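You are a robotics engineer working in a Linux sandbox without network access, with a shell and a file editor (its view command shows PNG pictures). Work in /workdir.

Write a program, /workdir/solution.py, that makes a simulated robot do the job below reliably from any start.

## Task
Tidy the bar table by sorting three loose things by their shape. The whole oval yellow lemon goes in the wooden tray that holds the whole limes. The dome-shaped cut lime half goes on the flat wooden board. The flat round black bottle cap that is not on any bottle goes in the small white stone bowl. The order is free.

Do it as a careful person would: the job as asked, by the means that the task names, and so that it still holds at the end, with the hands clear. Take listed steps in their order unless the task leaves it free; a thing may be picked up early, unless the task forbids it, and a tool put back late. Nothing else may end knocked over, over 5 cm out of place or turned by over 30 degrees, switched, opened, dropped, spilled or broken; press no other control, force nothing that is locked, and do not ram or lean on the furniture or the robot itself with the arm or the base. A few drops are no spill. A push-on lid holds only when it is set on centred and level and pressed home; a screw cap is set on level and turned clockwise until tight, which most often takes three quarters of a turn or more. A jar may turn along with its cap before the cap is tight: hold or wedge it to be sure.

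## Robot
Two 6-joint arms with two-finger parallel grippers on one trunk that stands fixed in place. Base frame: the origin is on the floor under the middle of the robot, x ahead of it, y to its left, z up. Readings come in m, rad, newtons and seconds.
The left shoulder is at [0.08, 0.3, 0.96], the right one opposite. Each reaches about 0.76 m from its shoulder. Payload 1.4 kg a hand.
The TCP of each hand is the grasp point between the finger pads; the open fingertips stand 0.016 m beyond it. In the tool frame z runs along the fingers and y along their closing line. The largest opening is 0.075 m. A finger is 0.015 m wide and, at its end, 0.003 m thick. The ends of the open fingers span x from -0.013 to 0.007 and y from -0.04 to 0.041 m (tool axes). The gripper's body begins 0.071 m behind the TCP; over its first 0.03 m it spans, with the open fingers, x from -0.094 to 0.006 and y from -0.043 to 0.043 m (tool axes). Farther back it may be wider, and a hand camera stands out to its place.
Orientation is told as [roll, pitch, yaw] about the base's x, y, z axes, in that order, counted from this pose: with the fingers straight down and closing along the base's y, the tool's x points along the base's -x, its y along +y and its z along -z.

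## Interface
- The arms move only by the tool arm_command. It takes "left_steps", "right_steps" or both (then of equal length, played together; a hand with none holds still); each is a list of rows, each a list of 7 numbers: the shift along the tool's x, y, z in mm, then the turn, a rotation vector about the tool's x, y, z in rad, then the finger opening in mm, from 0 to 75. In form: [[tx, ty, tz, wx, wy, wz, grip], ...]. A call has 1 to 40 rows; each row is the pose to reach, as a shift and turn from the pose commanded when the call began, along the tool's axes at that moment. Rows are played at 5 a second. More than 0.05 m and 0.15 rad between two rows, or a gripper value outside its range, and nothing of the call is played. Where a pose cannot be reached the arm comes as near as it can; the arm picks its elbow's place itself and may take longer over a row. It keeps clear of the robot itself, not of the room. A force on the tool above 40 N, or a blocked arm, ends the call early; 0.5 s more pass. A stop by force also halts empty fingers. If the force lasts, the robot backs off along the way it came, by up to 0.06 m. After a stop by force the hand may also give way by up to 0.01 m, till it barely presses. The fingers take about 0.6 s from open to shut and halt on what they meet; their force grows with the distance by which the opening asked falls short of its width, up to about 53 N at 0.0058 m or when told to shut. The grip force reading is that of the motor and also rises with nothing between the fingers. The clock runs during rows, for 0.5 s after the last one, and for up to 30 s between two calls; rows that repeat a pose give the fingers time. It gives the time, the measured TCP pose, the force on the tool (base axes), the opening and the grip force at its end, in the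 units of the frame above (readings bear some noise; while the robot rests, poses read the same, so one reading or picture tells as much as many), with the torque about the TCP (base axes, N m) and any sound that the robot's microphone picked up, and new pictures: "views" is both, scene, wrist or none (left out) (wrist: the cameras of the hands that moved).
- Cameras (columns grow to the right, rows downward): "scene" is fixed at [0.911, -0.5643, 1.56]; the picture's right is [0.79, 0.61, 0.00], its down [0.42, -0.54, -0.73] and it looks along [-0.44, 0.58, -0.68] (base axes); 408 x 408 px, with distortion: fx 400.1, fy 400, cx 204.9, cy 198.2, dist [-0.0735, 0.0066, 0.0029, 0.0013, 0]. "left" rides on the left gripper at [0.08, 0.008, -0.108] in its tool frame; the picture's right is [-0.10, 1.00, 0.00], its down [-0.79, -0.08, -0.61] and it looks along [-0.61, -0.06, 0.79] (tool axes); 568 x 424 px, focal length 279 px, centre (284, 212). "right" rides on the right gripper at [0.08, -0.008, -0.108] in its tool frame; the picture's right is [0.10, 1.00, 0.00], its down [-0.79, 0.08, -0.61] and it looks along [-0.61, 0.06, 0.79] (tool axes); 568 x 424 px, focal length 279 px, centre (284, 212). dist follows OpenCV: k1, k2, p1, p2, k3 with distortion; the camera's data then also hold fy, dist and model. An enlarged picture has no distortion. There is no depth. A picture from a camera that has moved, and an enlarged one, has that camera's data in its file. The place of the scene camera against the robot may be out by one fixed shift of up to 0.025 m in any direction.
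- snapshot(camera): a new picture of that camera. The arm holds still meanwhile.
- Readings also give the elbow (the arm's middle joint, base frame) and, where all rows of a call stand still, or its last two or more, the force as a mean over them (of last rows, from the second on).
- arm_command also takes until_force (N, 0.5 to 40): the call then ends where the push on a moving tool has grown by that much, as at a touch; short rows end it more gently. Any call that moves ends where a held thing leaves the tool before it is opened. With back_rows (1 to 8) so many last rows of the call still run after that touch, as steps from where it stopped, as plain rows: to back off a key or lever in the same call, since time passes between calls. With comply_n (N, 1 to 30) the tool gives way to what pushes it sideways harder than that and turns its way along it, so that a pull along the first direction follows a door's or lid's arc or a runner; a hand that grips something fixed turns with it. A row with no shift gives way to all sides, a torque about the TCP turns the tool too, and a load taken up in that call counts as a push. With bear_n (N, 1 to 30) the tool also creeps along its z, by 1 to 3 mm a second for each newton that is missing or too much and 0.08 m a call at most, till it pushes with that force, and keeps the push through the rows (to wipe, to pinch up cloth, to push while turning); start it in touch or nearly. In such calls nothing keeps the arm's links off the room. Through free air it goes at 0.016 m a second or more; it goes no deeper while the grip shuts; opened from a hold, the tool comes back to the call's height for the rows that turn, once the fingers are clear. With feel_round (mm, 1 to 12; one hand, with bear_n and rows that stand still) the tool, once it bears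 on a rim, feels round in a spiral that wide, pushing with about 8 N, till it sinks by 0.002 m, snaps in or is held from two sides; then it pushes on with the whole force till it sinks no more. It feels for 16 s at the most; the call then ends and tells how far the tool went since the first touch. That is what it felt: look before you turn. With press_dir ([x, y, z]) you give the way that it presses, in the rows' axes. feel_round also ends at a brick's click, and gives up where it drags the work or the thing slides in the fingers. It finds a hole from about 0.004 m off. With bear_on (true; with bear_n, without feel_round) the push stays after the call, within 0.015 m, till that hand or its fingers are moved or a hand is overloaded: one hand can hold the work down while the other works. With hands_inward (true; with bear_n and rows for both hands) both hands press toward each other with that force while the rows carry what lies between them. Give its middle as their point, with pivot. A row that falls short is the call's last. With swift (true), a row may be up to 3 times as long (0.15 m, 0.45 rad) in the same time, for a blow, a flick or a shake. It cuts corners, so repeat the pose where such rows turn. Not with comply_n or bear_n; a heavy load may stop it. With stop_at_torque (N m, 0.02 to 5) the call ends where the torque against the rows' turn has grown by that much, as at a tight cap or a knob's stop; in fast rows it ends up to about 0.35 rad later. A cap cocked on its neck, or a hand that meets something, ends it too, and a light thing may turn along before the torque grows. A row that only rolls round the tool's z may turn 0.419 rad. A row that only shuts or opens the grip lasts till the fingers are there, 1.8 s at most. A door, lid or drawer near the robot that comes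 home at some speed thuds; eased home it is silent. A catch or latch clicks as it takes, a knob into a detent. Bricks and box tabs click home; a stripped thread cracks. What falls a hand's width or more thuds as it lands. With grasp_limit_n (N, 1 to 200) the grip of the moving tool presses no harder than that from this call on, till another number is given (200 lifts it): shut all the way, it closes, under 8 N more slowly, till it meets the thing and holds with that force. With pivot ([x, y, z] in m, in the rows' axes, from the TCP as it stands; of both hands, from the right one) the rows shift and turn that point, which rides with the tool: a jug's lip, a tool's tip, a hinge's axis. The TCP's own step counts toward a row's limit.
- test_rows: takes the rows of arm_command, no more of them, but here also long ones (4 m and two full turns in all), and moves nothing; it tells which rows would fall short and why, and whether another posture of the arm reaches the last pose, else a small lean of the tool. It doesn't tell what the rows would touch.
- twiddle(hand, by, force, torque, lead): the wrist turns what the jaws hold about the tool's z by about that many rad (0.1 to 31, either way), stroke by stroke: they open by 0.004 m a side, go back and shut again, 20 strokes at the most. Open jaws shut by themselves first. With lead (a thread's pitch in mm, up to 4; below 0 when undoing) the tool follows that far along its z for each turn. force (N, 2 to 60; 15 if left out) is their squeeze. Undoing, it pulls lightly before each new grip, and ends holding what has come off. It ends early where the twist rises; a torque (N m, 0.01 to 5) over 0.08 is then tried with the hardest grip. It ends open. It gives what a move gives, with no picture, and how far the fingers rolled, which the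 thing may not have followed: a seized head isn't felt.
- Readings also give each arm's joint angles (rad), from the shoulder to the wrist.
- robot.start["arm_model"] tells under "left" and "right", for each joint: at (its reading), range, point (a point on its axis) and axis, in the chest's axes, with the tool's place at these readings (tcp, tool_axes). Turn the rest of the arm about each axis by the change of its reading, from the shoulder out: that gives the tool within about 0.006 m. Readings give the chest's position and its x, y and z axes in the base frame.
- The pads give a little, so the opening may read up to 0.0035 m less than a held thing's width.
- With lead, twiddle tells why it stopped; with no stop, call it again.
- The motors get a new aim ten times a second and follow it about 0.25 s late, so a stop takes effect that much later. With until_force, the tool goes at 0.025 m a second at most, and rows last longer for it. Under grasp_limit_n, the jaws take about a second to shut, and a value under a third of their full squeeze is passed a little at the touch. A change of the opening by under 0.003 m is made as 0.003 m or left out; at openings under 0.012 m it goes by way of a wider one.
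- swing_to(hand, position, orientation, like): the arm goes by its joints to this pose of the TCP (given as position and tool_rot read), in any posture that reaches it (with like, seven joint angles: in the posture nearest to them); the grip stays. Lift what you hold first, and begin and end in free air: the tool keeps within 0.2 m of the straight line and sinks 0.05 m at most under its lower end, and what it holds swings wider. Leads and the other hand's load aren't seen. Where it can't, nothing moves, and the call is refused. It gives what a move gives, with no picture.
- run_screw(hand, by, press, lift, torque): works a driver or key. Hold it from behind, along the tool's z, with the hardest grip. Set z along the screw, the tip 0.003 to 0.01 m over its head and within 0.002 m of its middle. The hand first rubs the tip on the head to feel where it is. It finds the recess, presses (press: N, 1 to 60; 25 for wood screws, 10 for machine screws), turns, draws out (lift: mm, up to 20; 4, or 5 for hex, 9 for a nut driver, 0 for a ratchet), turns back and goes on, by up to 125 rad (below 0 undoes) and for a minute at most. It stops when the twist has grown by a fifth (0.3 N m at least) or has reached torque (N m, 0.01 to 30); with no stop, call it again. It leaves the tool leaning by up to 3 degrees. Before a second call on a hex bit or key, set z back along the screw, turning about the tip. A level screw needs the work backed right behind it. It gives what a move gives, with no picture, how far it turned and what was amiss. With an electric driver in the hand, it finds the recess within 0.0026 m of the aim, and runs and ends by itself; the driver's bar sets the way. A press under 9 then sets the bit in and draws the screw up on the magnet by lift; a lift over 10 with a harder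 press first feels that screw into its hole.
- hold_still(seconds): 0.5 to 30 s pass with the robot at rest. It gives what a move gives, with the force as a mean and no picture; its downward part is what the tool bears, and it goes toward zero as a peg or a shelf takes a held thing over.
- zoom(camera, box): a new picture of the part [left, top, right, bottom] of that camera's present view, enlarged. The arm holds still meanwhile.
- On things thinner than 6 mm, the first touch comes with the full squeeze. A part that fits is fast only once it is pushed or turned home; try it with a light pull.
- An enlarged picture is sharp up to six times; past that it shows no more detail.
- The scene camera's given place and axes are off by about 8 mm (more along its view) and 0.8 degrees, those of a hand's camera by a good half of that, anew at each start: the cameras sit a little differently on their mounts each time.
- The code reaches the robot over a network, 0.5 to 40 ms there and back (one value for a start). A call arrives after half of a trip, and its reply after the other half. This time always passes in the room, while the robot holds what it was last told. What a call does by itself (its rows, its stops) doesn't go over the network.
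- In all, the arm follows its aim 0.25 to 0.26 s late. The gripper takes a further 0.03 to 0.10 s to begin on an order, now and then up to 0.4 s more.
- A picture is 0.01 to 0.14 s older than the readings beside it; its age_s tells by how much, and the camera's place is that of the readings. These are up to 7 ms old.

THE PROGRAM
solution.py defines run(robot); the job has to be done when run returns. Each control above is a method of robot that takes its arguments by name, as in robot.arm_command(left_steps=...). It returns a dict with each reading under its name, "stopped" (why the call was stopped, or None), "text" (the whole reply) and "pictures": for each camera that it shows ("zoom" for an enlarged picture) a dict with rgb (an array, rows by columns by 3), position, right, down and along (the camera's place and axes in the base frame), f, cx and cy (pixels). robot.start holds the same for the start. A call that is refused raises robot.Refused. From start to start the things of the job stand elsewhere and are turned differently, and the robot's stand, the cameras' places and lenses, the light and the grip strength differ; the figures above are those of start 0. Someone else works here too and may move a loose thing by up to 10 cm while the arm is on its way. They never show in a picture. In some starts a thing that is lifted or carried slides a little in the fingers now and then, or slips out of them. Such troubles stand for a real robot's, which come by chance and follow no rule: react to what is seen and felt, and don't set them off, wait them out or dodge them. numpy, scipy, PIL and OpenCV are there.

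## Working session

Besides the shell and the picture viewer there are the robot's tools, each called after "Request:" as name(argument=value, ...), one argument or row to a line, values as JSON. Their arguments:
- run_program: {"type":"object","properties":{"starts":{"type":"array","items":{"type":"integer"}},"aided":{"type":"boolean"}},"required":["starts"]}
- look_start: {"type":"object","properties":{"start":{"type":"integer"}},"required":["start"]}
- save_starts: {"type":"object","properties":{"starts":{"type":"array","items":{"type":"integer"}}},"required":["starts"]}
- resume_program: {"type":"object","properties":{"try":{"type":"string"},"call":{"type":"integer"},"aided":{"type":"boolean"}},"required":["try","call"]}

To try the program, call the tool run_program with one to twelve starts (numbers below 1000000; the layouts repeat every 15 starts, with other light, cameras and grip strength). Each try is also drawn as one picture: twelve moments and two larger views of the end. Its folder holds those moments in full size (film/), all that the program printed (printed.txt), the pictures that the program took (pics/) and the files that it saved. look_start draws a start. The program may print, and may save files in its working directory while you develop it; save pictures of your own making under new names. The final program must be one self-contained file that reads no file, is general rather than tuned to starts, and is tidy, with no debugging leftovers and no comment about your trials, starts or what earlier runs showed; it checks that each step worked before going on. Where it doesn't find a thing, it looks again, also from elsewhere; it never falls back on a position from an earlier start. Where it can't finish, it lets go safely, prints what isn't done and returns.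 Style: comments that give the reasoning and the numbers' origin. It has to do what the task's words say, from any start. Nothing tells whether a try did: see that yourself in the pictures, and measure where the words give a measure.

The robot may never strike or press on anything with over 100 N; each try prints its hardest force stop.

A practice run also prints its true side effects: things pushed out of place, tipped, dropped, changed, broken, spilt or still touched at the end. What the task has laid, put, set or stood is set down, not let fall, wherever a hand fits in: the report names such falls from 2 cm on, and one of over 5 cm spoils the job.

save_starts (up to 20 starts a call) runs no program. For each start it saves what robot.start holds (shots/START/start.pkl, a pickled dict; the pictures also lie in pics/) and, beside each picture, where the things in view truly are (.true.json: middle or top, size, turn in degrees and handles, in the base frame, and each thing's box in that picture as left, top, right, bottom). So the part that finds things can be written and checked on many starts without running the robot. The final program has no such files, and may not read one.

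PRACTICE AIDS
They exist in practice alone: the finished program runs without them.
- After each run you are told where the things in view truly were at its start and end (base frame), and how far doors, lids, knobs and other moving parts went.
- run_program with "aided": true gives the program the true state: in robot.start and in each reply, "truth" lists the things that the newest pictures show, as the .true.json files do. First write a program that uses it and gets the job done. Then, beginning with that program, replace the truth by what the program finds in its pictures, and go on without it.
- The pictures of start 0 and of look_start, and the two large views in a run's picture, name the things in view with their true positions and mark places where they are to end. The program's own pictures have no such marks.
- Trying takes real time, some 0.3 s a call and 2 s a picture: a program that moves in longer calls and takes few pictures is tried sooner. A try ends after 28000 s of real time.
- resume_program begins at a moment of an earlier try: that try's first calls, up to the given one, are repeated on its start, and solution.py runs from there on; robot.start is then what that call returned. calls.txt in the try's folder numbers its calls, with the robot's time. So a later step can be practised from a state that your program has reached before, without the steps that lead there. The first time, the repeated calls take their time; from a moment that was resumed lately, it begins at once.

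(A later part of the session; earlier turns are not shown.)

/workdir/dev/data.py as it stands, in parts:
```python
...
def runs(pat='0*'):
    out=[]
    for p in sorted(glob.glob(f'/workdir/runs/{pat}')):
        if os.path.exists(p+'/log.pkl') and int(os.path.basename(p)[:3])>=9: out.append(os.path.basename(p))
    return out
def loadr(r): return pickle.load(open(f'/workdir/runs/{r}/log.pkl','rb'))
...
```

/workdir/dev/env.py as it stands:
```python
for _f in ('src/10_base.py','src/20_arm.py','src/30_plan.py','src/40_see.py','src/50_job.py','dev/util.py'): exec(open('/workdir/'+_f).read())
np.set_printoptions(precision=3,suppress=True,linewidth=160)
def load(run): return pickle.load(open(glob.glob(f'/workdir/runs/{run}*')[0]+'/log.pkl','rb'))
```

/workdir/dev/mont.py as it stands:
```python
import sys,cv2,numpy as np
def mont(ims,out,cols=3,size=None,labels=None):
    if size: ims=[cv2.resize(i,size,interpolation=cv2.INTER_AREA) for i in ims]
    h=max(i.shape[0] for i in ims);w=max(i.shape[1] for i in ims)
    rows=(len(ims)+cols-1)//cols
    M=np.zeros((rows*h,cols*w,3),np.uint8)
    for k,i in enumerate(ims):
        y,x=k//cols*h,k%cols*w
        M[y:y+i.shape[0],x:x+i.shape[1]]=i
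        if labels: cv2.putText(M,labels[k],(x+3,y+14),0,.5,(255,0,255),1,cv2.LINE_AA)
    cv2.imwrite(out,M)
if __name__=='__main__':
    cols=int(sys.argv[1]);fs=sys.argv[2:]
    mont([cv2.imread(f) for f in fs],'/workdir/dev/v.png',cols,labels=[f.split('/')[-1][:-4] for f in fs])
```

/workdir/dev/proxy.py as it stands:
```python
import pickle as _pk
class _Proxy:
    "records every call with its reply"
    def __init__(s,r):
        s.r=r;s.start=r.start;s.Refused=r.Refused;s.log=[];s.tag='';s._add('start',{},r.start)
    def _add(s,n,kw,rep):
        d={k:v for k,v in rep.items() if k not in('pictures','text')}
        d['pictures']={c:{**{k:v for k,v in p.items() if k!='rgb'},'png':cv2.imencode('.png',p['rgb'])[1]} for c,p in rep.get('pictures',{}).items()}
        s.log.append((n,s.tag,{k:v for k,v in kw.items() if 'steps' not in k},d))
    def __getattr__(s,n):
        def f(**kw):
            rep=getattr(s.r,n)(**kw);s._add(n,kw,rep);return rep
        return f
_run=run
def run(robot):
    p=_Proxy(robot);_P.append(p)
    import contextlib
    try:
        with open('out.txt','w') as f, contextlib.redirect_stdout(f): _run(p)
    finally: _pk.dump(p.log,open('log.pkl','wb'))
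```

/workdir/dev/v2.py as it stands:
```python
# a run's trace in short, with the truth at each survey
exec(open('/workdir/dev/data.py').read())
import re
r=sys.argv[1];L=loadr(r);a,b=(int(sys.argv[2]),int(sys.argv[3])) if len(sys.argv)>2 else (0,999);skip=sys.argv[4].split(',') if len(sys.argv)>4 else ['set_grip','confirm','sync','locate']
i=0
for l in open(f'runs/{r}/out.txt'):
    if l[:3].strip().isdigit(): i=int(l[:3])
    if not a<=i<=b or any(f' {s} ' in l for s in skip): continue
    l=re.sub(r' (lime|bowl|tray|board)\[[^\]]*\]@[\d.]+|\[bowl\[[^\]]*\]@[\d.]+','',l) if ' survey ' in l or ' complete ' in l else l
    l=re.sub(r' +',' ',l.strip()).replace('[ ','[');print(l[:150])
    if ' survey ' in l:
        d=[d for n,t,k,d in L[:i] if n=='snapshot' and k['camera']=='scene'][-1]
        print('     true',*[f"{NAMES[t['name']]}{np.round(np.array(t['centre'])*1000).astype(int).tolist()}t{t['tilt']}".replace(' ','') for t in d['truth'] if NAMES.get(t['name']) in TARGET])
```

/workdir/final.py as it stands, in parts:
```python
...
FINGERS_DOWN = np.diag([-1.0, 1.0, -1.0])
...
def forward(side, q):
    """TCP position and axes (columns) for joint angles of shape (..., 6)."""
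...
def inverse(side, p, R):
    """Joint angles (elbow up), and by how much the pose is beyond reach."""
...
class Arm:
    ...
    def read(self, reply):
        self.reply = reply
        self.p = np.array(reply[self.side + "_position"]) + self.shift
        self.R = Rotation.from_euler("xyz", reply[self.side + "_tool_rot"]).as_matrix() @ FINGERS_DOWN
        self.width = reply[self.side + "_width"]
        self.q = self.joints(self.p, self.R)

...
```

```bash
cd /workdir && cat src/40_see.py; cat dev/trace.py; cat dev/b.sh; ls runs | tail -30
```

```text
# ---------------------------------------------------------------------------
# Seeing: a thing is where its projected outline lies on the picture's edges
# and encloses its own colour. Colour alone won't do: sunlight turns the
# lemon, the cut face and even the black cap's top nearly white.
# ---------------------------------------------------------------------------
def ramp(value, zero, one):
    return np.clip((value - zero) / (one - zero), 0, 1)


def blur(image, sigma):
    return cv2.GaussianBlur(image, (0, 0), sigma)


def sample(image, pixels):
    """Values at pixels of shape (n, m, 2); 0 outside the picture."""
    pixels = pixels.astype(np.float32)
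    return np.concatenate([cv2.remap(image, pixels[i:i + 30000], None, cv2.INTER_LINEAR)
                           for i in range(0, len(pixels), 30000)])


def camera_axes(picture):
    return np.array([picture[name] for name in ("right", "down", "along")], float)


def outline(kind, eye, count):
    """The curves that eyes at (n, 3) see of a thing, all in the thing's own frame.

    For round things the first two curves, far and near, make the silhouette.
    Each curve has `count` points and one more at each end, for the tangents.
    """
    share = (np.arange(-1, count + 1)[:, None] + 0.5) / count
    top = HEIGHT[kind] / 2 * UP
    if kind in OBLONG:
        def side(i, half, height):
            corners = np.array([[1, -1, 0], [1, 1, 0], [-1, 1, 0], [-1, -1, 0], [1, -1, 0]]) * [*half, 0]
            return corners[i] + (0.05 + 0.9 * share) * (corners[i + 1] - corners[i]) + height

        half = OBLONG[kind]
        faces = np.c_[eye[:, :2], -eye[:, :2]] > np.r_[half, half]
        curves = []
        for i in range(4):
            # A side that faces the eye shows its foot; of a far one, the tray shows the inside.
            far = side(i, half - TRAY_WALL, TRAY_FLOOR * UP - top) if kind == "tray" else side(i, half, top)
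            curves += [side(i, half, top), np.where(faces[:, i, None, None], side(i, half, -top), far)]
            if kind == "tray":
                curves.append(side(i, half - TRAY_WALL, top))
        return curves

    def arc(middle, u, v):
        return middle[..., None, :] + np.cos(np.pi * share) * u[:, None] + np.sin(np.pi * share) * v[:, None]

    across = np.cross(UP, eye)
    across /= norm(across)[:, None] + 1e-9

    def limb(middle, half_axes, side):
        """Half of an ellipsoid's outline: that of a unit ball, stretched."""
        toward = (eye - middle) / half_axes
        far = norm(toward)[:, None]
        u = np.cross(UP, toward)
        u *= np.sqrt(np.maximum(1 - far**-2, 0.01)) / (norm(u)[:, None] + 1e-9)
        return middle + half_axes * arc(toward / far**2, u, side * np.cross(u, toward / far))

    def rim(middle, radius, side):
        return arc(middle, radius * across, side * radius * np.cross(across, UP))

    if kind in ("lemon", "lime"):
        return [limb(0, LEMON_BODY if kind == "lemon" else LIME, side) for side in (-1, 1)]
    if kind == "half":      # seen from the dome's side, only the near half of the rim shows
        far = np.where(eye[:, 2, None, None] > top[2], rim(top, HALF_R, -1), rim(top, HALF_R, 1))
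        return [far, limb(top, np.array([HALF_R, HALF_R, HALF_H]), 1), rim(top, HALF_R, 1)]
    if kind == "cap":
        sides = [side * CAP_R * across[:, None] + (2 * share[::3] - 0.8) * top for side in (-1, 1)]
        return [rim(top, CAP_R, -1), rim(-top, CAP_R, 1), rim(top, CAP_R, 1), *sides]
    belly = rim(0.009 * UP - top, 0.055, 1)     # where the bowl's side curves under
    return [rim(top, BOWL_R, -1), belly, rim(top, BOWL_RIM_R, -1), rim(top, BOWL_RIM_R, 1)]


class View:
    """A picture with its camera, turned into maps of edges and of colours.

    `axes` are the camera's right, down and along as rows. `scale` shrinks the
    picture, and `cover` lists clouds of points that hide what is behind them.
    """

    def __init__(self, picture, eye, axes, scale=1.0, cover=()):
        self.eye, self.axes, self.f = eye, axes, picture["f"] * scale
        self.centre = np.array([picture["cx"], picture["cy"]]) * scale - 0.5
        rgb = np.ascontiguousarray(picture["rgb"])
        if "dist" in picture:
            lens = np.array([[picture["f"], 0, picture["cx"]], [0, picture["fy"], picture["cy"]], [0, 0, 1]])
            rgb = cv2.undistort(rgb, lens, np.array(picture["dist"], float))
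        self.rgb = cv2.resize(rgb, None, fx=scale, fy=scale, interpolation=cv2.INTER_AREA)
        self.free = np.ones(self.rgb.shape[:2], np.float32)
        for cloud in cover:
            cv2.fillConvexPoly(self.free, cv2.convexHull(self.project(cloud).round().astype(np.int32)), 0)
        image = blur(self.rgb.astype(np.float32), 0.7) + 12      # the 12 tames the noise in the dark
        image /= self.wood(image)
        self.light = np.log(image[..., 1])
        self.edges = self.edge_map(image) * self.free[..., None]
        self.soft_edges = 1.6 * blur(self.edges, 1.5)
        self.colours = {kind: suits * self.free for kind, suits in self.colour_maps(image).items()}

    def wood(self, image):
        """The table's colour; counting from it takes out the camera's cast."""
        x, y, _ = self.on_plane(self.pixels(4), TABLE).T
        some = image[::4, ::4].reshape(-1, 3)
        orange = some[:, 1] < 0.9 * some[:, 0]
        table = orange & (x > 0.42) & (x < 1.0) & (abs(y) < 0.6) & (self.free[::4, ::4].ravel() > 0)
        return np.median(some[table] if table.sum() > 50 else some, axis=0)

    @staticmethod
    def edge_map(image):
        """Edges as vectors at twice their normal's angle, about 1 long on any clear edge."""
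        red, green, blue = cv2.split(image)
        tones = cv2.merge([green, 3.0 * (green - red), 1.5 * (blue - green)])
        dx, dy = (cv2.Sobel(tones, cv2.CV_32F, i, 1 - i, scale=1 / 8) for i in (1, 0))
        xx, yy, xy = (dx * dx).sum(-1), (dy * dy).sum(-1), (dx * dy).sum(-1)
        # Each edge is measured against its surroundings, and against the wood's grain.
        level = 2.0 * blur(xx + yy, 2.5) + (0.03 * blur(green, 2.5))**2
        return cv2.merge([(xx - yy) / level, 2 * xy / level])

    @staticmethod
    def colour_maps(image):
        """For each kind, how well each pixel's colour suits it, from 0 to 1.

        The channels' ratios don't change in a shadow. Wood, stone and the cap
        lie on one line from orange to grey; fruit has less blue than that.
        """
        red, light, blue = cv2.split(np.log(image))
        green, blue = light - red, blue - light
        fruit = ramp(1.1 * green - blue, 0.10, 0.25)
        lime = fruit * ramp(green - 0.3 * blue, 0.42, 0.52) * ramp(green, 0.22, 0.32)
        grey = ramp(green, 0.08, 0.18) * (1 - fruit)
        glare = ramp(green, 0.14, 0.22) * ramp(light, 0.15, 0.3)
        pale = ramp(green + 0.5 * blue, 0.04, 0.11) * ramp(light, -0.6, 0.15)
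        return {"peel": ramp(1.1 * green - blue, 0.25, 0.45), "lime": lime, "bowl": grey, "board": pale,
                "lemon": np.maximum(fruit * (1 - lime), glare),
                "half": np.maximum(fruit * ramp(green - 0.1 * blue, 0.14, 0.24), glare),
                "cap": np.maximum(grey, ramp(-light, 0.7, 1.1) * (1 - fruit))}

    def pixels(self, step):
        rows, columns = np.mgrid[:len(self.free):step, :len(self.free[0]):step]
        return np.c_[columns.ravel(), rows.ravel()]

    def project(self, points):
        local = (points - self.eye) @ self.axes.T
        return self.centre + self.f * local[..., :2] / np.maximum(local[..., 2:], 1e-3)

    def on_plane(self, pixels, height):
        """Where the pixels' rays come down to a height; far away if they don't."""
        rays = (pixels - self.centre) / self.f @ self.axes[:2] + self.axes[2]
        return self.eye + rays * ((height - self.eye[2]) / np.minimum(rays[:, 2], -1e-3))[:, None]

    def on_edges(self, curves, soft=False):
        """The share of the curves, (n, m, 2) pixels each, that runs along edges."""
        pixels = np.concatenate([curve[:, 1:-1] for curve in curves], 1)
        x, y = np.concatenate([curve[:, 2:] - curve[:, :-2] for curve in curves], 1).transpose(2, 0, 1)
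        length = np.hypot(x, y) + 1e-9
        edge = sample(self.soft_edges if soft else self.edges, pixels)
        along = (edge[..., 0] * (y * y - x * x) - edge[..., 1] * 2 * x * y) / length**2
        # An edge that crosses the curve at over 25 degrees counts for nothing.
        match = np.maximum(along - 0.64 * np.hypot(edge[..., 0], edge[..., 1]), 0) / 0.36
        return (match * length).sum(1) / length.sum(1)

    def curves(self, kind, at, axes, count=12):
        eye = np.einsum("...i,...ij", self.eye - at, axes)
        return [self.project(placed(curve, at, axes)) for curve in outline(kind, eye, count)]

    def match(self, kind, at, axes, soft=False):
        """How well the picture bears out a thing at poses (n, 3), (n, 3, 3): 0 to about 1."""
        curves = self.curves(kind, at, axes, (8 if soft else 16) // (2 if kind in OBLONG else 1))
        if kind in OBLONG:
            # Planks and the table's edge give parallel lines; a rectangle needs all four sides.
            each = len(curves) // 4
            sides = np.array([self.on_edges(curves[i * each:(i + 1) * each], soft) for i in range(4)])
            edges = np.sqrt(sides).mean(0)**2
            if kind == "tray":
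                return edges
            top = np.mgrid[-0.12:0.13:0.06, -0.07:0.08:0.07, BOARD_H / 2:1].reshape(3, -1).T
            return edges * (0.2 + 0.8 * sample(self.colours[kind], self.project(placed(top, at, axes))).mean(1))
        loop = np.concatenate([curve[:, 1:-1] for curve in curves[:2]], 1)
        middle = loop.mean(1, keepdims=True)
        core, skin, around = (sample(self.colours[kind], middle + size * (loop - middle)).mean(1)
                              for size in (0.35, 0.8, 1.25))
        score = 0.6 * self.on_edges(curves, soft) + 0.4 * ((core + skin) / 2 - 0.6 * around)
        if kind == "cap":       # shadows are grey too, but its side is never over half as bright as its surroundings
            side = sample(self.light, (curves[1] + curves[2])[:, 2:-2] / 2).mean(1)
            beside = sample(self.light, middle + 1.3 * (loop - middle)).mean(1)
            score *= 0.5 + 0.5 * ramp(beside - side, 0.2, 0.6)
        if kind == "half":      # sunlit wood passes for its face, but from low down the green dome must show
            dome = sample(self.colours["peel"], (curves[1] + curves[2])[:, 2:-2] / 2).mean(1)
            steep = np.sum((self.eye - at) * axes[..., 2], axis=1) / norm(self.eye - at)
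            score -= 0.35 * ramp(steep, 0.55, 0.35) * (1 - dome)
            score -= 0.05 * ramp(axes[..., 2, 2], 0.98, 0.85)       # only a fall leaves it aslant or overturned
        return score

    def fit(self, thing, across, deep=0.0, twist=0.0):
        """The thing, moved to where it matches best.

        The move is bounded `across` and `deep` along the line of sight, and by
        `twist` about the base's axes. Without `deep` it keeps its height.
        """
        ray = (thing.at - self.eye) / norm(thing.at - self.eye)
        sideways = np.cross(ray, UP) / norm(np.cross(ray, UP))
        frame = np.array([sideways, np.cross(sideways, ray), ray])
        if not deep:
            frame -= frame[:, 2:] * ray / ray[2]

        def moved(x):
            return thing.at + x[:, :3] @ frame, Rotation.from_rotvec(x[:, 3:]).as_matrix() @ thing.axes

        def cost(x, soft):
            # Of equal matches, the least turned: a round thing shows no turn about its axis.
            return 0.3 * norm(x[:, 3:])**2 - self.match(thing.kind, *moved(x), soft)

        span = np.r_[across, across, deep, np.broadcast_to(twist, 3)]
        rounds = 2 + int(np.count_nonzero(span))
        x, _ = minimise(lambda x: cost(x, True), -span, span, rounds, 25 * rounds)
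        x, _ = minimise(lambda x: cost(x, False), x - 0.4 * span, x + 0.4 * span, 2 * rounds, 80, guess=x)
        at, axes = moved(x[None])
        return Thing(thing.kind, at[0], axes[0], self.match(thing.kind, at, axes)[0])

    def find(self, kind, allowed, things=(), deep=0.0, keep=3):
        """Fitted candidates for a thing, best first.

        `deep` is the doubt in the camera's height; they are then placed by their size.
        """
        twist = {"lemon": 0.3 * UP, "lime": 0.5 * UP, "tray": 0.08 * UP, "board": 0.08 * UP,
                 "half": [0.3, 0.3, 0]}.get(kind, 0.0)
        rises = np.arange(-deep, deep + 1e-6, 0.015) if deep else [0.0]
        found = [self.fit(thing, 5 * norm(thing.at - self.eye) / self.f, deep, twist)
                 for thing in self.search(kind, allowed, things, rises, keep)]
        return sorted(found, key=lambda thing: -thing.score)

    def search(self, kind, allowed, things, rises, keep):
        """The likeliest poses of a thing where allowed(at) holds, best first.

        It rests on the table or on one of `things`, and seems higher by one of
        `rises` if the camera's own height is in doubt.
        """
        pixels = self.pixels(3 if kind in OBLONG else 2)
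        if kind in self.colours:
            pixels = pixels[blur(self.colours[kind], 3)[pixels[:, 1], pixels[:, 0]] > 0.4]
        rest = ground(self.on_plane(pixels, TABLE + HEIGHT[kind] / 2 + 0.01), things) + HEIGHT[kind] / 2
        at = np.vstack([self.on_plane(pixels, rest + rise) for rise in rises])
        at = at[allowed(at)]
        if not len(at):
            return []
        turns = {"lemon": 8, "lime": 4, "tray": 36, "board": 36}.get(kind, 1)
        axes = turn("z", np.arange(turns) * np.pi / turns)
        if kind == "half":
            axes = [axes[0], turn("x", np.pi), *turn("z", np.arange(8) * np.pi / 4) @ turn("x", 0.6)]
        scores = np.array([self.match(kind, at, one, soft=True) for one in axes])
        best, found = scores.max(0), []
        while len(found) < keep and best.max() > 0.15:
            i = best.argmax()
            found.append(Thing(kind, at[i], axes[scores[:, i].argmax()], best[i]))
            best = np.where(norm(np.cross(at - at[i], self.eye - at[i])) < 0.025 * norm(self.eye - at[i]), 0, best)
        return found




def _trace():
    import functools
    np.set_printoptions(precision=3,suppress=True,linewidth=200)
    def sh(x):
        if isinstance(x,Thing): return f"{x.kind}{np.round(x.at*1000).astype(int)}@{x.score:.2f}"
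        if isinstance(x,(list,tuple)): return '['+' '.join(sh(y) for y in x)+']'
        if isinstance(x,Arm): return x.side
        if isinstance(x,np.ndarray): return '' if x.ndim>1 else str(np.round(x*1000).astype(int))
        if isinstance(x,float): return f'{x:.3f}'
        return '' if isinstance(x,(View,Job,Table)) or callable(x) else str(x)
    def wrap(o,n,after):
        f=o[n] if isinstance(o,dict) else getattr(o,n)
        def g(*a,**k):
            if _P and n in('track','survey'): _P[0].tracking=n=='track'
            if _P and n!='locate': _P[0].tag=n+' '+' '.join(sh(x) for x in a if isinstance(x,(str,Thing,Arm)))
            r=f(*a,**k)
            if _P and n in('pick','plan_release'):
                arm=[x for x in a if isinstance(x,Arm)][0]
                _P[0].log[-1][3].setdefault('dbg',[]).append(dict(n=n,side=arm.side,shift=arm.shift.copy(),mount=arm.mount_error.copy(),
                    map=[(t.kind,t.at,t.axes) for t in a[0].table.all()] if n!='plan_release' else None,
                    r=(r.kind,r.at,r.axes) if n=='pick' else r))
            s=after(r,*a)
            if s is not None: print(f"{len(_P[0].log) if _P else 0:3d} {n} {s}")
            return r
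        if isinstance(o,dict): o[n]=g
        else: setattr(o,n,g)
    G=globals()
    _f=Arm.follow
    def follow(s,*a,**k):
        if _P: _P[0].log[-1][3].setdefault('sag',[]).append((s.side,s.q-(s.command-s.play),s.p.copy(),s.grip))
        return _f(s,*a,**k)
    Arm.follow=follow
    wrap(Table,'survey',lambda r,s:f"lift {sh(s.lift)} changed {getattr(s,'changed',0):.3f} {sh(s.all())}")
    wrap(Table,'confirm',lambda r,s,t,d:f"{sh(r)} off {sh(r.at-t.at) if r else ''}")
    wrap(Table,'complete',lambda r,s,*x:f"{sh(s.all())}")
    wrap(Table,'track',lambda r,s,k:f'{r} {sh(s.things[k])}')
    wrap(Table,'locate',lambda r,s,k,*x:sh(r[1]) if _P[0].tracking else None)
    wrap(Job,'sight',lambda r,s,a,t,rad:f"{sh(r)} off {sh(r.at-t.at) if r else ''} up {np.round(np.degrees(r.axes[:2,2])) if r else ''} p {sh(a.p)} shift {sh(a.shift)}")
    wrap(Job,'pick',lambda r,s,a,k:f"{sh(r)} w {a.width}")
    wrap(G,'plan_grasp',lambda r,a,t,o:f"{a.side} {t.kind} {r[0]:.2f} {sh(r[1])} tilt {np.degrees(np.arccos(-r[2][2,2])):.0f}")
    wrap(G,'plan_release',lambda r,a,h,w,t,o:f"{a.side} {r[0]:.2f} {sh(r[1])} thing {sh(r[1]+r[2]@h.at)} tilt {np.degrees(np.arccos(-r[2][2,2])):.0f} gap {1000*(placed(placed(surface(h.kind),h.at,h.axes),r[1],r[2])[:,2].min()-TABLE-FLOOR[t.kind]):.0f}")
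    wrap(Arm,'set_grip',lambda r,a,*x:f"{a.side} p {sh(a.p)} w {a.width} F {np.round(a.reply[a.side+'_force'])}")
    wrap(Arm,'sync',lambda r,a:None if abs(a.q-PARK).max()<.1 else 'SHORT')
_P=[]
_trace()
#!/bin/bash
cd /workdir; cat src/10_base.py src/30_plan.py src/40_see.py src/20_arm.py src/50_job.py > final.py
if [ "$1" = final ]; then cp final.py solution.py; else cat final.py "$@" dev/trace.py dev/proxy.py > solution.py; fi
python -c "exec(open('solution.py').read())"
020_start48
020_start49
020_start50
020_start51
020_start52
020_start53
020_start54
020_start55
020_start56
021_start54
022_start54
022_start55
022_start57
022_start58
022_start59
022_start60
022_start61
022_start62
023_start63
023_start64
023_start65
023_start66
023_start67
023_start68
023_start69
023_start70
023_start71
023_start72
023_start73
023_start74
```

```bash
cd /workdir && python dev/v1.py '023*'; python dev/r6.py '023*'; cat dev/v1.py; cat dev/util.py | head -60
```

```text
023_start63 99 lemon:ok(z934 t11) half:ok(z935 t0) cap:ok(z919 t0) ['All three things are sorted.']
023_start64 119 lemon:ok(z934 t30) half:ok(z935 t0) cap:ok(z919 t0) ['All three things are sorted.']
023_start65 111 lemon:ok(z934 t0) half:ok(z935 t0) cap:ok(z919 t0) ['All three things are sorted.']
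023_start66 101 lemon:ok(z934 t0) half:ok(z935 t0) cap:ok(z919 t0) ['All three things are sorted.']
023_start67 127 lemon:ok(z934 t0) half:ok(z935 t0) cap:ok(z919 t0) ['All three things are sorted.']
023_start68 118 lemon:ok(z934 t30) half:ok(z935 t0) cap:ok(z919 t0) ['All three things are sorted.']
023_start69 106 lemon:ok(z936 t28) half:ok(z935 t0) cap:ok(z919 t0) ['All three things are sorted.']
023_start70 111 lemon:ok(z934 t3) half:ok(z935 t0) cap:ok(z919 t0) ['All three things are sorted.']
023_start71 121 lemon:ok(z937 t21) half:ok(z935 t0) cap:ok(z919 t0) ['All three things are sorted.']
023_start72 106 lemon:ok(z934 t28) half:ok(z935 t0) cap:ok(z919 t0) ['All three things are sorted.']
023_start73 105 lemon:ok(z936 t16) half:ok(z935 t0) cap:ok(z919 t0) ['All three things are sorted.']
023_start74 129 lemon:ok(z935 t26) half:ok(z935 t0) cap:ok(z919 t0) ['All three things are sorted.']
start63   lemon r cost 0.10 true-believed grasp [0 0 0]        release [0 4 0]        servo [-2 -1  2]     drop 10  roll 22  tilt 54 F [-1.  0.  0.]
start63   half  l cost 0.05 true-believed grasp [-9 -1  0]     release [-8 -4  1]     servo [1 0 2]        drop 5   roll 0   tilt 1 F [-2. -0.  1.]
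start63   cap   l cost 0.22 true-believed grasp [-3  3  0]     release [-4 -1 -2]     servo [ 0  1 -2]     drop 12  roll 4   tilt 20 F [-5.  2. -0.]
start64   lemon r cost 0.13 true-believed grasp [-1 -2  0]     release [-6 -1  3]     servo [0 0 0]        drop 10  roll 24  tilt 48 F [-3. -0. -3.]
start64   half  l cost 0.14 true-believed grasp [0 1 0]        release [-1 -3 -2]     servo [1 0 3]        drop 2   roll 4   tilt 10 F [1. 0. 1.]
start64   cap   r cost 0.50 true-believed grasp [ 2  2 -1]     release [-1  1  1]     servo [-1  0  0]     drop 37  roll 16  tilt 28 F [-1. -0.  1.]
start65   lemon r cost 0.03 true-believed grasp [-5  5  0]     release [-8  4  0]     servo [0 0 0]        drop 3   roll 11  tilt 19 F [-2. -0.  1.]
start65   half  l cost 0.07 true-believed grasp [-1  0  0]     release [-1  2  1]     servo [-1  0 -1]     drop 1   roll 2   tilt 8 F [-9.  0. -1.]
start65   cap   r cost 0.23 true-believed grasp [-2 -2  0]     release [-3  2 -2]     servo [-1 -1  0]     drop 13  roll 4   tilt 19 F [4. 1. 1.]
start66   lemon r cost 0.09 true-believed grasp [0 4 0]        release [-4  1  4]     servo [-1  0  0]     drop 10  roll 18  tilt 41 F [-8. -2. -2.]
start66   half  l cost 0.03 true-believed grasp [ 1 -1  0]     release [2 2 1]        servo [-2  0 -1]     drop 1   roll 1   tilt 2 F [-6. -1. -1.]
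start66   cap   l cost 0.34 true-believed grasp [ 0 -1 -1]     release [-6  2  3]     servo [ 2  0 -1]     drop 24  roll 4   tilt 24 F [ 1. -1.  1.]
start67   lemon r cost 0.04 true-believed grasp [-9 -5  0]     release [-9 -3 -1]     servo [0 0 1]        drop 3   roll 9   tilt 20 F [-4.  2. -1.]
start67   half  l cost 0.13 true-believed grasp [ 1 -5  0]     release [-1 -8 -1]     servo [ 2 -1  2]     drop 1   roll 2   tilt 7 F [-8.  1. -1.]
start67   cap   r cost 0.25 true-believed grasp [-6  6  0]     release [-7  6  0]     servo [-1 -1 -3]     drop 13  roll 2   tilt 21 F [-7. -3.  0.]
start68   lemon r cost 0.08 true-believed grasp [-6  1  0]     release [-8  0  1]     servo [ 2 -2  3]     drop 11  roll 26  tilt 52 F [-8.  1. -2.]
start68   half  l cost 0.03 true-believed grasp [ 1 -1  0]     release [-1 -3  3]     servo [-2  0  3]     drop 7   roll 0   tilt 2 F [-3.  0. -1.]
start68   cap   r cost 0.31 true-believed grasp [-1 -1 -1]     release [-1 -3  0]     servo [-2  0  3]     drop 23  roll 7   tilt 22 F [-4. -2.  0.]
start69   lemon r cost 0.24 true-believed grasp [ 0 -3  0]     release [-5  1  0]     servo [ 1 -1  1]     drop 16  roll 20  tilt 56 F [ 0.  2. -2.]
start69   half  l cost 0.16 true-believed grasp [-3  0  0]     release [-6 -4 -1]     servo [ 3 -1  1]     drop 1   roll 1   tilt 7 F [ 3. -0.  2.]
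start69   cap   r cost 0.55 true-believed grasp [-2  0  0]     release [-2  0  0]     servo [-1  1  0]     drop 38  roll 15  tilt 29 F [-6. -2. -1.]
start70   lemon r cost 0.08 true-believed grasp [0 3 0]        release [-5 -1  9]     servo [0 2 1]        drop 17  roll 23  tilt 49 F [-6. -1. -2.]
start70   half  l cost 0.03 true-believed grasp [ 0 -3  0]     release [ -6 -11   5]  servo [0 0 0]        drop 6   roll 1   tilt 3 F [-0. -1.  2.]
start70   cap   r cost 0.05 true-believed grasp [-1  1 -1]     release [-1 -1  0]     servo [0 1 1]        drop 2   roll 0   tilt 5 F [4. 1. 2.]
start71   lemon r cost 0.10 true-believed grasp [-1 -2  0]     release [ 3 -1  3]     servo [-2 -2 -3]     drop 5   roll 16  tilt 49 F [-16.  -2.  -4.]
start71   half  l cost 0.03 true-believed grasp [-2 -2  0]     release [0 2 2]        servo [ 0 -2 -2]     drop 1   roll 0   tilt 0 F [0. 0. 2.]
start71   cap   r cost 0.30 true-believed grasp [-1  1 -1]     release [-1  2  0]     servo [ 0 -1 -2]     drop 17  roll 9   tilt 21 F [ 1. -0.  2.]
start72   lemon r cost 0.06 true-believed grasp [3 0 0]        release [ 3 -2 -1]     servo [-2  0  2]     drop 6   roll 12  tilt 40 F [-8.  2. -2.]
start72   half  l cost 0.22 true-believed grasp [ 0 -5  0]     release [ -7 -15  -2]  servo [-1  0  1]     drop 1   roll 3   tilt 10 F [ 5. -2.  3.]
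start72   cap   r cost 0.38 true-believed grasp [-2 -5 -1]     release [-3 -1 -2]     servo [ 0 -1 -2]     drop 23  roll 9   tilt 25 F [-6. -2. -1.]
start73   lemon r cost 0.07 true-believed grasp [-2  0  0]     release [ 0 -1  6]     servo [-4 -1 -3]     drop 8   roll 17  tilt 40 F [ 5. -0.  1.]
start73   half  l cost 0.05 true-believed grasp [-11  -2   0]  release [-10  -5   0]  servo [2 0 2]        drop 3   roll 1   tilt 3 F [-6.  0. -2.]
start73   cap   l cost 0.21 true-believed grasp [-2  3 -1]     release [-2  1 -1]     servo [1 0 3]        drop 17  roll 5   tilt 20 F [-3.  2.  1.]
start74   lemon r cost 0.10 true-believed grasp [-3  1  0]     release [ 0 11 -8]     servo [-2 -1 11]     drop 10  roll 20  tilt 52 F [-2. -0.  4.]
start74   half  l cost 0.03 true-believed grasp [2 1 0]        release [3 4 1]        servo [ 1 -1 -2]     drop 0   roll 1   tilt 2 F [-4. -1. -1.]
start74   cap   l cost 0.33 true-believed grasp [-1 -1 -1]     release [-7 -3  1]     servo [ 0  0 -1]     drop 22  roll 10  tilt 23 F [-11.   5.  -2.]
lemon mean [-3.  1.  1. -1. -0.  1. -4.  1.  3.] sd [4. 4. 4. 1. 1. 3. 3. 4. 2.]
half mean [-3. -4.  1.  0. -0.  1. -3. -4.  1.] sd [4. 5. 2. 2. 1. 2. 4. 5. 2.]
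cap mean [-3.  0. -0. -0. -0. -0. -3.  0. -0.] sd [2. 2. 1. 1. 1. 2. 2. 2. 2.]
# verdict per run from the logged truth, with the program's own messages
exec(open('/workdir/dev/data.py').read())
for r in sorted(sum([runs(p) for p in sys.argv[1:]],[])):
    L=loadr(r);W={};tl={}
    for n,tag,kw,d in L:
        for t in d.get('truth') or []:
            k=NAMES.get(t['name'])
            if k: W[k]=true_things([t])[0];tl[k]=t['tilt']
    v=' '.join(f"{k}:{'ok' if inside(W[g],W[k].at)>0.015 else 'NO'}(z{W[k].at[2]*1000:.0f} t{tl[k]})" for k,g in TARGET.items()) if W else ''
    msg=[l.strip()[:70] for l in open(f'runs/{r}/out.txt') if not l[:3].strip().isdigit() and not l.startswith('INJECT') and 'left the tool' not in l]
    print(r,len(L),v,msg)
import json,pickle,sys,time,glob,os
NAMES={'lemon':'lemon','wooden fruit tray':'tray','lime half':'half','wooden board':'board','whiskey cap':'cap','white mortar':'bowl','lime':'lime'}
def true_things(tr):
    if isinstance(tr,dict): tr=tr['things']
    return [Thing(NAMES[t['name']],np.array(t['centre'],float),turn('z',np.radians(t['yaw']))) for t in tr if t['name'] in NAMES]
def layout(i): return true_things(json.load(open(f'/workdir/shots/{i%15}/pics/000_scene.true.json')))

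sys.path.insert(0,'/workdir/dev')
from mont import mont
def pic(d,c=None):
    p=dict(d['pictures'][c] if c else list(d['pictures'].values())[0]);p['rgb']=cv2.imdecode(p['png'],1);return p
```

```bash
cd /workdir && cat > dev/w1.py <<'E'
import pickle,glob,sys,numpy as np
np.set_printoptions(precision=3,suppress=True,linewidth=200)
S=[];T=[]
for d in sorted(glob.glob('runs/'+sys.argv[1])):
    f=glob.glob(d+'/**/log.pkl',recursive=True)
    if not f: continue
    log=pickle.load(open(f[0],'rb'))
    for i,l in enumerate(log):
        for side,sag,p,grip in l[3].get('sag',[]):
            S.append(sag);T.append((d,i,side,p,grip,l[3].get('tag')))
S=np.array(S);print(len(S))
for q in (0,0.5,2,10,50,90,98,99.5,100): print(q,np.percentile(S,q,axis=0))
for j in range(6):
    o=np.argsort(S[:,j])
    for k in list(o[:2])+list(o[-2:]): print(j,S[k],T[k])
E
python dev/w1.py '023*'
```

```text
378
0 [-0.006 -0.018 -0.047 -0.03  -0.01  -0.007]
0.5 [-0.005 -0.015 -0.024 -0.022 -0.009 -0.006]
2 [-0.004 -0.01  -0.021 -0.016 -0.007 -0.005]
10 [-0.002 -0.004 -0.008 -0.009 -0.004 -0.003]
50 [0.    0.002 0.    0.    0.    0.   ]
90 [0.002 0.01  0.012 0.011 0.003 0.004]
98 [0.004 0.014 0.022 0.02  0.006 0.006]
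99.5 [0.005 0.019 0.031 0.026 0.008 0.008]
100 [0.012 0.023 0.036 0.035 0.009 0.01 ]
0 [-0.006  0.005 -0.    -0.006  0.    -0.004] ('runs/023_start71', 2, 'left', array([0.297, 0.302, 0.993]), 75.0, None)
0 [-0.005 -0.005  0.015 -0.01  -0.009 -0.001] ('runs/023_start67', 78, 'left', array([0.397, 0.392, 1.067]), 75.0, None)
0 [ 0.006  0.009 -0.01   0.006 -0.004  0.   ] ('runs/023_start64', 55, 'left', array([0.437, 0.113, 0.975]), 75.0, None)
0 [ 0.012 -0.009  0.001  0.007  0.002  0.01 ] ('runs/023_start66', 2, 'left', array([0.29 , 0.298, 0.999]), 75.0, None)
1 [ 0.    -0.018  0.031 -0.021 -0.001 -0.002] ('runs/023_start71', 109, 'right', array([ 0.69 , -0.005,  0.996]), 0.0, None)
1 [ 0.    -0.016  0.014 -0.002  0.001  0.002] ('runs/023_start72', 4, 'right', array([ 0.28 , -0.376,  0.994]), 75.0, None)
1 [-0.001  0.021 -0.018  0.035 -0.003  0.003] ('runs/023_start63', 32, 'right', array([ 0.699, -0.157,  1.002]), 0.0, None)
1 [-0.002  0.023 -0.047  0.029 -0.001 -0.002] ('runs/023_start66', 92, 'left', array([0.737, 0.067, 0.948]), 52.7, None)
2 [-0.002  0.023 -0.047  0.029 -0.001 -0.002] ('runs/023_start66', 92, 'left', array([0.737, 0.067, 0.948]), 52.7, None)
2 [-0.002  0.006 -0.025  0.005 -0.003 -0.001] ('runs/023_start68', 66, 'left', array([ 0.466, -0.062,  0.924]), 0.0, None)
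2 [ 0.    -0.014  0.035 -0.011 -0.001 -0.003] ('runs/023_start69', 64, 'left', array([0.65 , 0.268, 0.974]), 0.0, None)
2 [-0.    -0.009  0.036 -0.021 -0.002  0.003] ('runs/023_start69', 67, 'left', array([0.656, 0.268, 0.942]), 69.3, None)
3 [-0.     0.005  0.018 -0.03  -0.007 -0.004] ('runs/023_start66', 93, 'left', array([0.701, 0.077, 0.959]), 52.7, None)
3 [-0.001 -0.002  0.012 -0.023 -0.006 -0.003] ('runs/023_start65', 98, 'right', array([ 0.719, -0.023,  0.978]), 0.0, None)
3 [-0.002  0.023 -0.047  0.029 -0.001 -0.002] ('runs/023_start66', 92, 'left', array([0.737, 0.067, 0.948]), 52.7, None)
3 [-0.001  0.021 -0.018  0.035 -0.003  0.003] ('runs/023_start63', 32, 'right', array([ 0.699, -0.157,  1.002]), 0.0, None)
4 [-0.002  0.004 -0.001  0.001 -0.01  -0.006] ('runs/023_start67', 52, 'left', array([0.47 , 0.137, 0.975]), 75.0, None)
4 [-0.     0.005 -0.002  0.    -0.009 -0.003] ('runs/023_start74', 56, 'left', array([0.429, 0.123, 0.993]), 75.0, None)
4 [0.003 0.01  0.004 0.025 0.008 0.003] ('runs/023_start68', 39, 'right', array([ 0.71 , -0.239,  1.   ]), 0.0, None)
4 [ 0.001 -0.01  -0.002  0.02   0.009  0.006] ('runs/023_start74', 44, 'right', array([ 0.711, -0.151,  0.956]), 70.7, None)
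5 [ 0.002  0.007 -0.01   0.002 -0.007 -0.007] ('runs/023_start71', 60, 'left', array([0.406, 0.038, 0.987]), 75.0, None)
5 [-0.002  0.004 -0.001  0.001 -0.01  -0.006] ('runs/023_start67', 52, 'left', array([0.47 , 0.137, 0.975]), 75.0, None)
5 [ 0.001  0.008 -0.006  0.007  0.005  0.009] ('runs/023_start71', 67, 'left', array([0.418, 0.043, 0.945]), 75.0, None)
5 [ 0.012 -0.009  0.001  0.007  0.002  0.01 ] ('runs/023_start66', 2, 'left', array([0.29 , 0.298, 0.999]), 75.0, None)
```

```bash
cd /workdir && cat dev/data.py dev/proxy.py dev/f_slip.py; cat > dev/w1.py <<'E'
exec(open('/workdir/dev/data.py').read())
np.set_printoptions(precision=1,suppress=True,linewidth=200)
S=[];T=[]
for r in runs(sys.argv[1]):
    L=loadr(r)
    for i,l in enumerate(L):
        for side,sag,p,grip in l[3].get('sag',[]):
            q=None
            for k in range(i,-1,-1):
                if side+'_joint angles' in L[k][3]:
                    d=L[k][3]
                    q=inverse(side,np.array(d[side+'_position']),Rotation.from_euler('xyz',d[side+'_tool_rot']).as_matrix()@FINGERS_DOWN)[0];break
            e=forward(side,q)[0]-forward(side,q-sag)[0]
            S.append(e*1000);T.append((r,i,side,np.round(p*1000),grip,l[1]))
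S=np.array(S);print(len(S))
for q in (0,0.5,2,10,50,90,98,99.5,100): print(q,np.percentile(S,q,axis=0))
for k in np.argsort(S[:,2])[-12:]: print(S[k],T[k])
for k in np.argsort(S[:,2])[:6]: print(S[k],T[k])
E
python dev/w1.py '023*'
```

```text
exec(open('/workdir/dev/env.py').read())
def runs(pat='0*'):
    out=[]
    for p in sorted(glob.glob(f'/workdir/runs/{pat}')):
        if os.path.exists(p+'/log.pkl') and int(os.path.basename(p)[:3])>=9: out.append(os.path.basename(p))
    return out
def loadr(r): return pickle.load(open(f'/workdir/runs/{r}/log.pkl','rb'))
def proj(p,P):
    d=np.asarray(P)-p['position'];z=d@p['along']
    return np.stack([p['cx']+p['f']*(d@p['right'])/z,p['cy']+p['f']*(d@p['down'])/z],-1)
def sview(p,shift=0): return View(p,np.array(p['position'])+shift,np.array([p[k] for k in('right','down','along')]))
def draw(v,t,im,S=1,off=(0,0),col=(255,0,255)):
    for c in v.curves(t.kind,t.at[None],t.axes[None]):
        for p in (c[0,1:-1]-off+0.5)*S-0.5:
            if abs(p).max()<5000: cv2.circle(im,tuple(np.round(p*16).astype(int)),16,col,-1,cv2.LINE_AA,4)
def crop(v,t,size=200,marks=True):
    P=np.concatenate([c[0] for c in v.curves(t.kind,t.at[None],t.axes[None])])
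    c=(P.min(0)+P.max(0))/2;h=np.ptp(P,axis=0).max()*0.7;S=size/(2*h);off=c-h
    M=np.array([[S,0,(0.5-off[0])*S-0.5],[0,S,(0.5-off[1])*S-0.5]])
    im=cv2.warpAffine(v.rgb[...,::-1].copy(),M,(size,size),flags=cv2.INTER_CUBIC)
    if marks: draw(v,t,im,S,off)
    return im
def whole(v,ts,S=2):
    im=cv2.resize((v.rgb[...,::-1]*(0.6+0.4*v.free[...,None])).astype(np.uint8),None,fx=S,fy=S,interpolation=cv2.INTER_CUBIC)
    for t in ts: draw(v,t,im,S)
    return im
def hands(L):
    "hand pictures: (tag, side, picture, p, R, width, truth)"
    last=L[0][3]
    for n,tag,kw,d in L:
        if 'left_position' in d: last=d
        if n=='snapshot' and kw['camera']!='scene':
            s=kw['camera'];R=Rotation.from_euler('xyz',last[s+'_tool_rot']).as_matrix()@FINGERS_DOWN
            yield tag,s,pic(d),np.array(last[s+'_position']),R,last[s+'_width'],true_things(d['truth']) if 'truth' in d else None

def handview(L,i,load=None):
    "views, p, R of the snapshot at log index i with the program's own shift and mount"
    side=L[i][2]['camera'];d=L[i-1][3]
    dbg=[x for k in range(len(L)) for x in L[k][3].get('dbg',[]) if x['side']==side]
    mount=dbg[-1]['mount']
    R=Rotation.from_euler('xyz',d[side+'_tool_rot']).as_matrix()@FINGERS_DOWN;p=np.array(d[side+'_position'])
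    P=pic(L[i][3]);cover=[placed(x,p,R) for x in (*jaw_points(d[side+'_width']),load) if x is not None]
    return [View(P,np.array(P['position'])+R@mount,camera_axes(P),s,cover) for s in (0.4,1)],p,R
def aligns(L): return [i for i,(n,tag,kw,d) in enumerate(L) if n=='snapshot' and tag.startswith('align')]
def shots():
    for n in sorted(int(x) for x in os.listdir('/workdir/shots')):
        yield n,pickle.load(open(f'/workdir/shots/{n}/start.pkl','rb'))['pictures']['scene'],true_things(json.load(open(f'/workdir/shots/{n}/pics/000_scene.true.json')))
import pickle as _pk
class _Proxy:
    "records every call with its reply"
    def __init__(s,r):
        s.r=r;s.start=r.start;s.Refused=r.Refused;s.log=[];s.tag='';s._add('start',{},r.start)
    def _add(s,n,kw,rep):
        d={k:v for k,v in rep.items() if k not in('pictures','text')}
        d['pictures']={c:{**{k:v for k,v in p.items() if k!='rgb'},'png':cv2.imencode('.png',p['rgb'])[1]} for c,p in rep.get('pictures',{}).items()}
        s.log.append((n,s.tag,{k:v for k,v in kw.items() if 'steps' not in k},d))
    def __getattr__(s,n):
        def f(**kw):
            rep=getattr(s.r,n)(**kw);s._add(n,kw,rep);return rep
        return f
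_run=run
def run(robot):
    p=_Proxy(robot);_P.append(p)
    import contextlib
    try:
        with open('out.txt','w') as f, contextlib.redirect_stdout(f): _run(p)
    finally: _pk.dump(p.log,open('log.pkl','wb'))
# fault test: each kind is let fall once, at a random moment of its carry
_dropped=set();_carry=Job.carry
def _c(s,arm,held,p,R):
    if held.kind in _dropped: return _carry(s,arm,held,p,R)
    _dropped.add(held.kind)
    load=placed(surface(held.kind,12),held.at,held.axes)
    path=plan_route(arm,arm.joints(p,R),s.table.all(),load)[:-1]
    k=np.random.default_rng(int(abs(p[0])*1e6)).integers(1,22)
    arm.follow(path[:k],0.015);print('INJECT slip',held.kind,k,np.round(arm.p,3))
    arm.set_grip(min(arm.width*1000+8,75),1);arm.settle();arm.set_grip(0);arm.sync()
    raise Trouble('left the tool')
Job.carry=_c
378
0 [ -5.9  -3.4 -19.9]
0.5 [ -5.4  -3.1 -14. ]
2 [ -4.3  -2.5 -11.7]
10 [-2.2 -1.4 -5.8]
50 [-0.2  0.  -1.1]
90 [1.3 1.  1.3]
98 [2.5 1.9 2.9]
99.5 [3.1 2.7 3.8]
100 [3.4 3.5 7.5]
[ 2.1 -0.3  2.7] ('023_start74', 116, 'left', array([721.,  60., 979.]), 0.0, 'track bowl')
[ 1.1 -1.2  2.8] ('023_start71', 32, 'right', array([ 452., -188.,  966.]), 75.0, 'sight right lemon[ 451 -184  928]@0.94')
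[ 2.3 -1.4  2.8] ('023_start70', 100, 'right', array([664., -72., 936.]), 0.0, 'track bowl')
[0.3 0.8 2.8] ('023_start64', 107, 'right', array([ 694.,  -18., 1016.]), 0.0, 'track bowl')
[-0.5 -0.1  3. ] ('023_start71', 109, 'right', array([690.,  -5., 996.]), 0.0, 'track bowl')
[ 0.4 -0.4  3.1] ('023_start65', 100, 'right', array([719., -26., 948.]), 0.0, 'track bowl')
[2.3 0.2 3.1] ('023_start68', 57, 'left', array([455., -52., 947.]), 75.0, 'sight left half[468 -62 913]@0.99')
[ 2.6 -0.1  3.3] ('023_start74', 31, 'right', array([ 471., -108.,  935.]), 75.0, 'sight right lemon[ 468 -106  928]@0.90')
[-1.   1.   3.5] ('023_start66', 89, 'left', array([733.,  67., 984.]), 0.0, 'track bowl')
[-2.7 -1.3  3.7] ('023_start74', 44, 'right', array([ 711., -151.,  956.]), 70.7, 'set_grip right')
[ 2.9 -1.8  4.1] ('023_start68', 66, 'left', array([466., -62., 924.]), 0.0, 'track board')
[ 0.4 -1.8  7.5] ('023_start63', 88, 'left', array([680.,  31., 954.]), 0.0, 'track bowl')
[ -5.3  -0.6 -19.9] ('023_start64', 41, 'right', array([ 740., -208.,  939.]), 0.0, 'track tray')
[ -4.    1.5 -17.8] ('023_start69', 38, 'right', array([ 770., -207.,  942.]), 0.0, 'track tray')
[ -5.2   1.2 -13.5] ('023_start70', 36, 'right', array([ 723., -295.,  941.]), 70.7, 'set_grip right')
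[ -5.4  -0.3 -13.1] ('023_start66', 35, 'right', array([ 715., -157.,  936.]), 0.0, 'track tray')
[ -4.5  -1.5 -12.9] ('023_start71', 44, 'right', array([ 705., -214.,  985.]), 0.0, 'track tray')
[ -2.1  -0.7 -12.8] ('023_start63', 32, 'right', array([ 699., -157., 1002.]), 0.0, 'track tray')
```

```bash
cd /workdir && python dev/v2.py 023_start66 80 101; python dev/v2.py 023_start72 45 106; python dev/v2.py 023_start74 25 50
```

```text
81 sight cap[545 56 910]@1.00 off [-1 3 3] up [3. -2.] p [524 62 939] shift [2 -4 11]
84 sight cap[546 53 908]@1.00 off [0 0 1] up [3. -2.] p [538 56 921] shift [3 -7 8]
86 pick cap[3 0 16]@0.00 w 0.0367
87 track False bowl[749 62 924]@1.00
87 plan_release left 0.34 [735 67 950] thing [747 63 941] tilt 64 gap 16
90 track False bowl[749 62 924]@1.00
101 survey lift 0.004 changed 0.237 lemon[731 -150 934]@0.99 half[523 324 935]@0.98 cap[739 68 917]@0.00]
     true lemon[730,-143,934]t0 half[516,327,935]t0 cap[735,70,919]t0
All three things are sorted.
45 sight half[390 -84 925]@0.96 off [-5 -15 12] up [-1. 5.] p [374 -46 976] shift [-4 1 3]
46 plan_grasp left half 0.00 [393 -64 922] tilt 26
49 sight half[394 -69 913]@0.97 off [-1 -1 0] up [1. 6.] p [380 -40 976] shift [0 17 -10]
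53 sight half[395 -67 911]@0.97 off [0 1 -2] up [-0. 6.] p [388 -54 947] shift [1 17 -10]
56 sight half[395 -66 912]@0.95 off [0 2 -1] up [-0. 5.] p [392 -63 919] shift [1 16 -8]
58 pick half[1 0 7]@0.00 w 0.0528
60 track True board[674 81 911]@1.07
60 plan_release left 0.22 [603 93 943] thing [606 91 937] tilt 36 gap 1
64 track False board[674 81 911]@1.07
76 survey lift 0.018 changed 0.000 lemon[661 -300 934]@0.98 half[601 77 935]@0.98 cap[488 -94 907]@0.86]
     true lemon[668,-301,934]t28 half[603,78,935]t0 cap[490,-95,907]t0
76 plan_grasp right cap 0.02 [481 -97 919] tilt 40
76 plan_release right 0.35 [738 -110 950] thing [750 -107 943] tilt 64 gap 18
76 plan_grasp right cap 0.02 [481 -97 919] tilt 40
79 sight cap[491 -87 909]@0.95 off [3 7 2] up [1. -1.] p [445 -117 962] shift [-3 4 2]
83 sight cap[489 -93 907]@0.88 off [1 0 0] up [-0. -2.] p [468 -105 941] shift [-6 -2 1]
86 sight cap[484 -96 909]@0.90 off [-4 -3 2] up [0. -0.] p [481 -98 918] shift [-7 -2 1]
89 sight cap[488 -93 907]@0.92 off [0 0 0] up [-0. -1.] p [483 -96 917] shift [-3 0 -1]
91 pick cap[2 0 12]@0.00 w 0.0369
92 track False bowl[750 -108 924]@0.98
92 plan_release right 0.38 [734 -116 953] thing [743 -114 945] tilt 64 gap 21
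95 track False bowl[750 -108 924]@0.98
106 survey lift 0.018 changed 0.168 lemon[661 -300 934]@0.98 half[601 77 935]@0.97 cap[750 -106 917]@0.00]
     true lemon[668,-301,934]t28 half[603,78,935]t0 cap[754,-116,919]t0
All three things are sorted.
26 sight lemon[467 -108 928]@0.91 off [-1 -2 0] up [0. 0.] p [469 -110 930] shift [-5 -10 -4]
29 sight lemon[468 -106 928]@0.97 off [0 0 0] up [0. 0.] p [466 -111 931] shift [-4 -8 -4]
32 sight lemon[468 -107 928]@0.89 off [1 0 0] up [0. 0.] p [472 -108 935] shift [-4 -8 -4]
35 sight lemon[467 -106 928]@0.94 off [0 0 0] up [0. 0.] p [468 -109 933] shift [-4 -8 -5]
37 pick lemon[-3 0 5]@0.00 w 0.0547
38 track False tray[646 -128 917]@0.57
38 plan_release right 0.10 [710 -151 943] thing [715 -148 943] tilt 58 gap 0
41 track False tray[646 -128 917]@0.57
```

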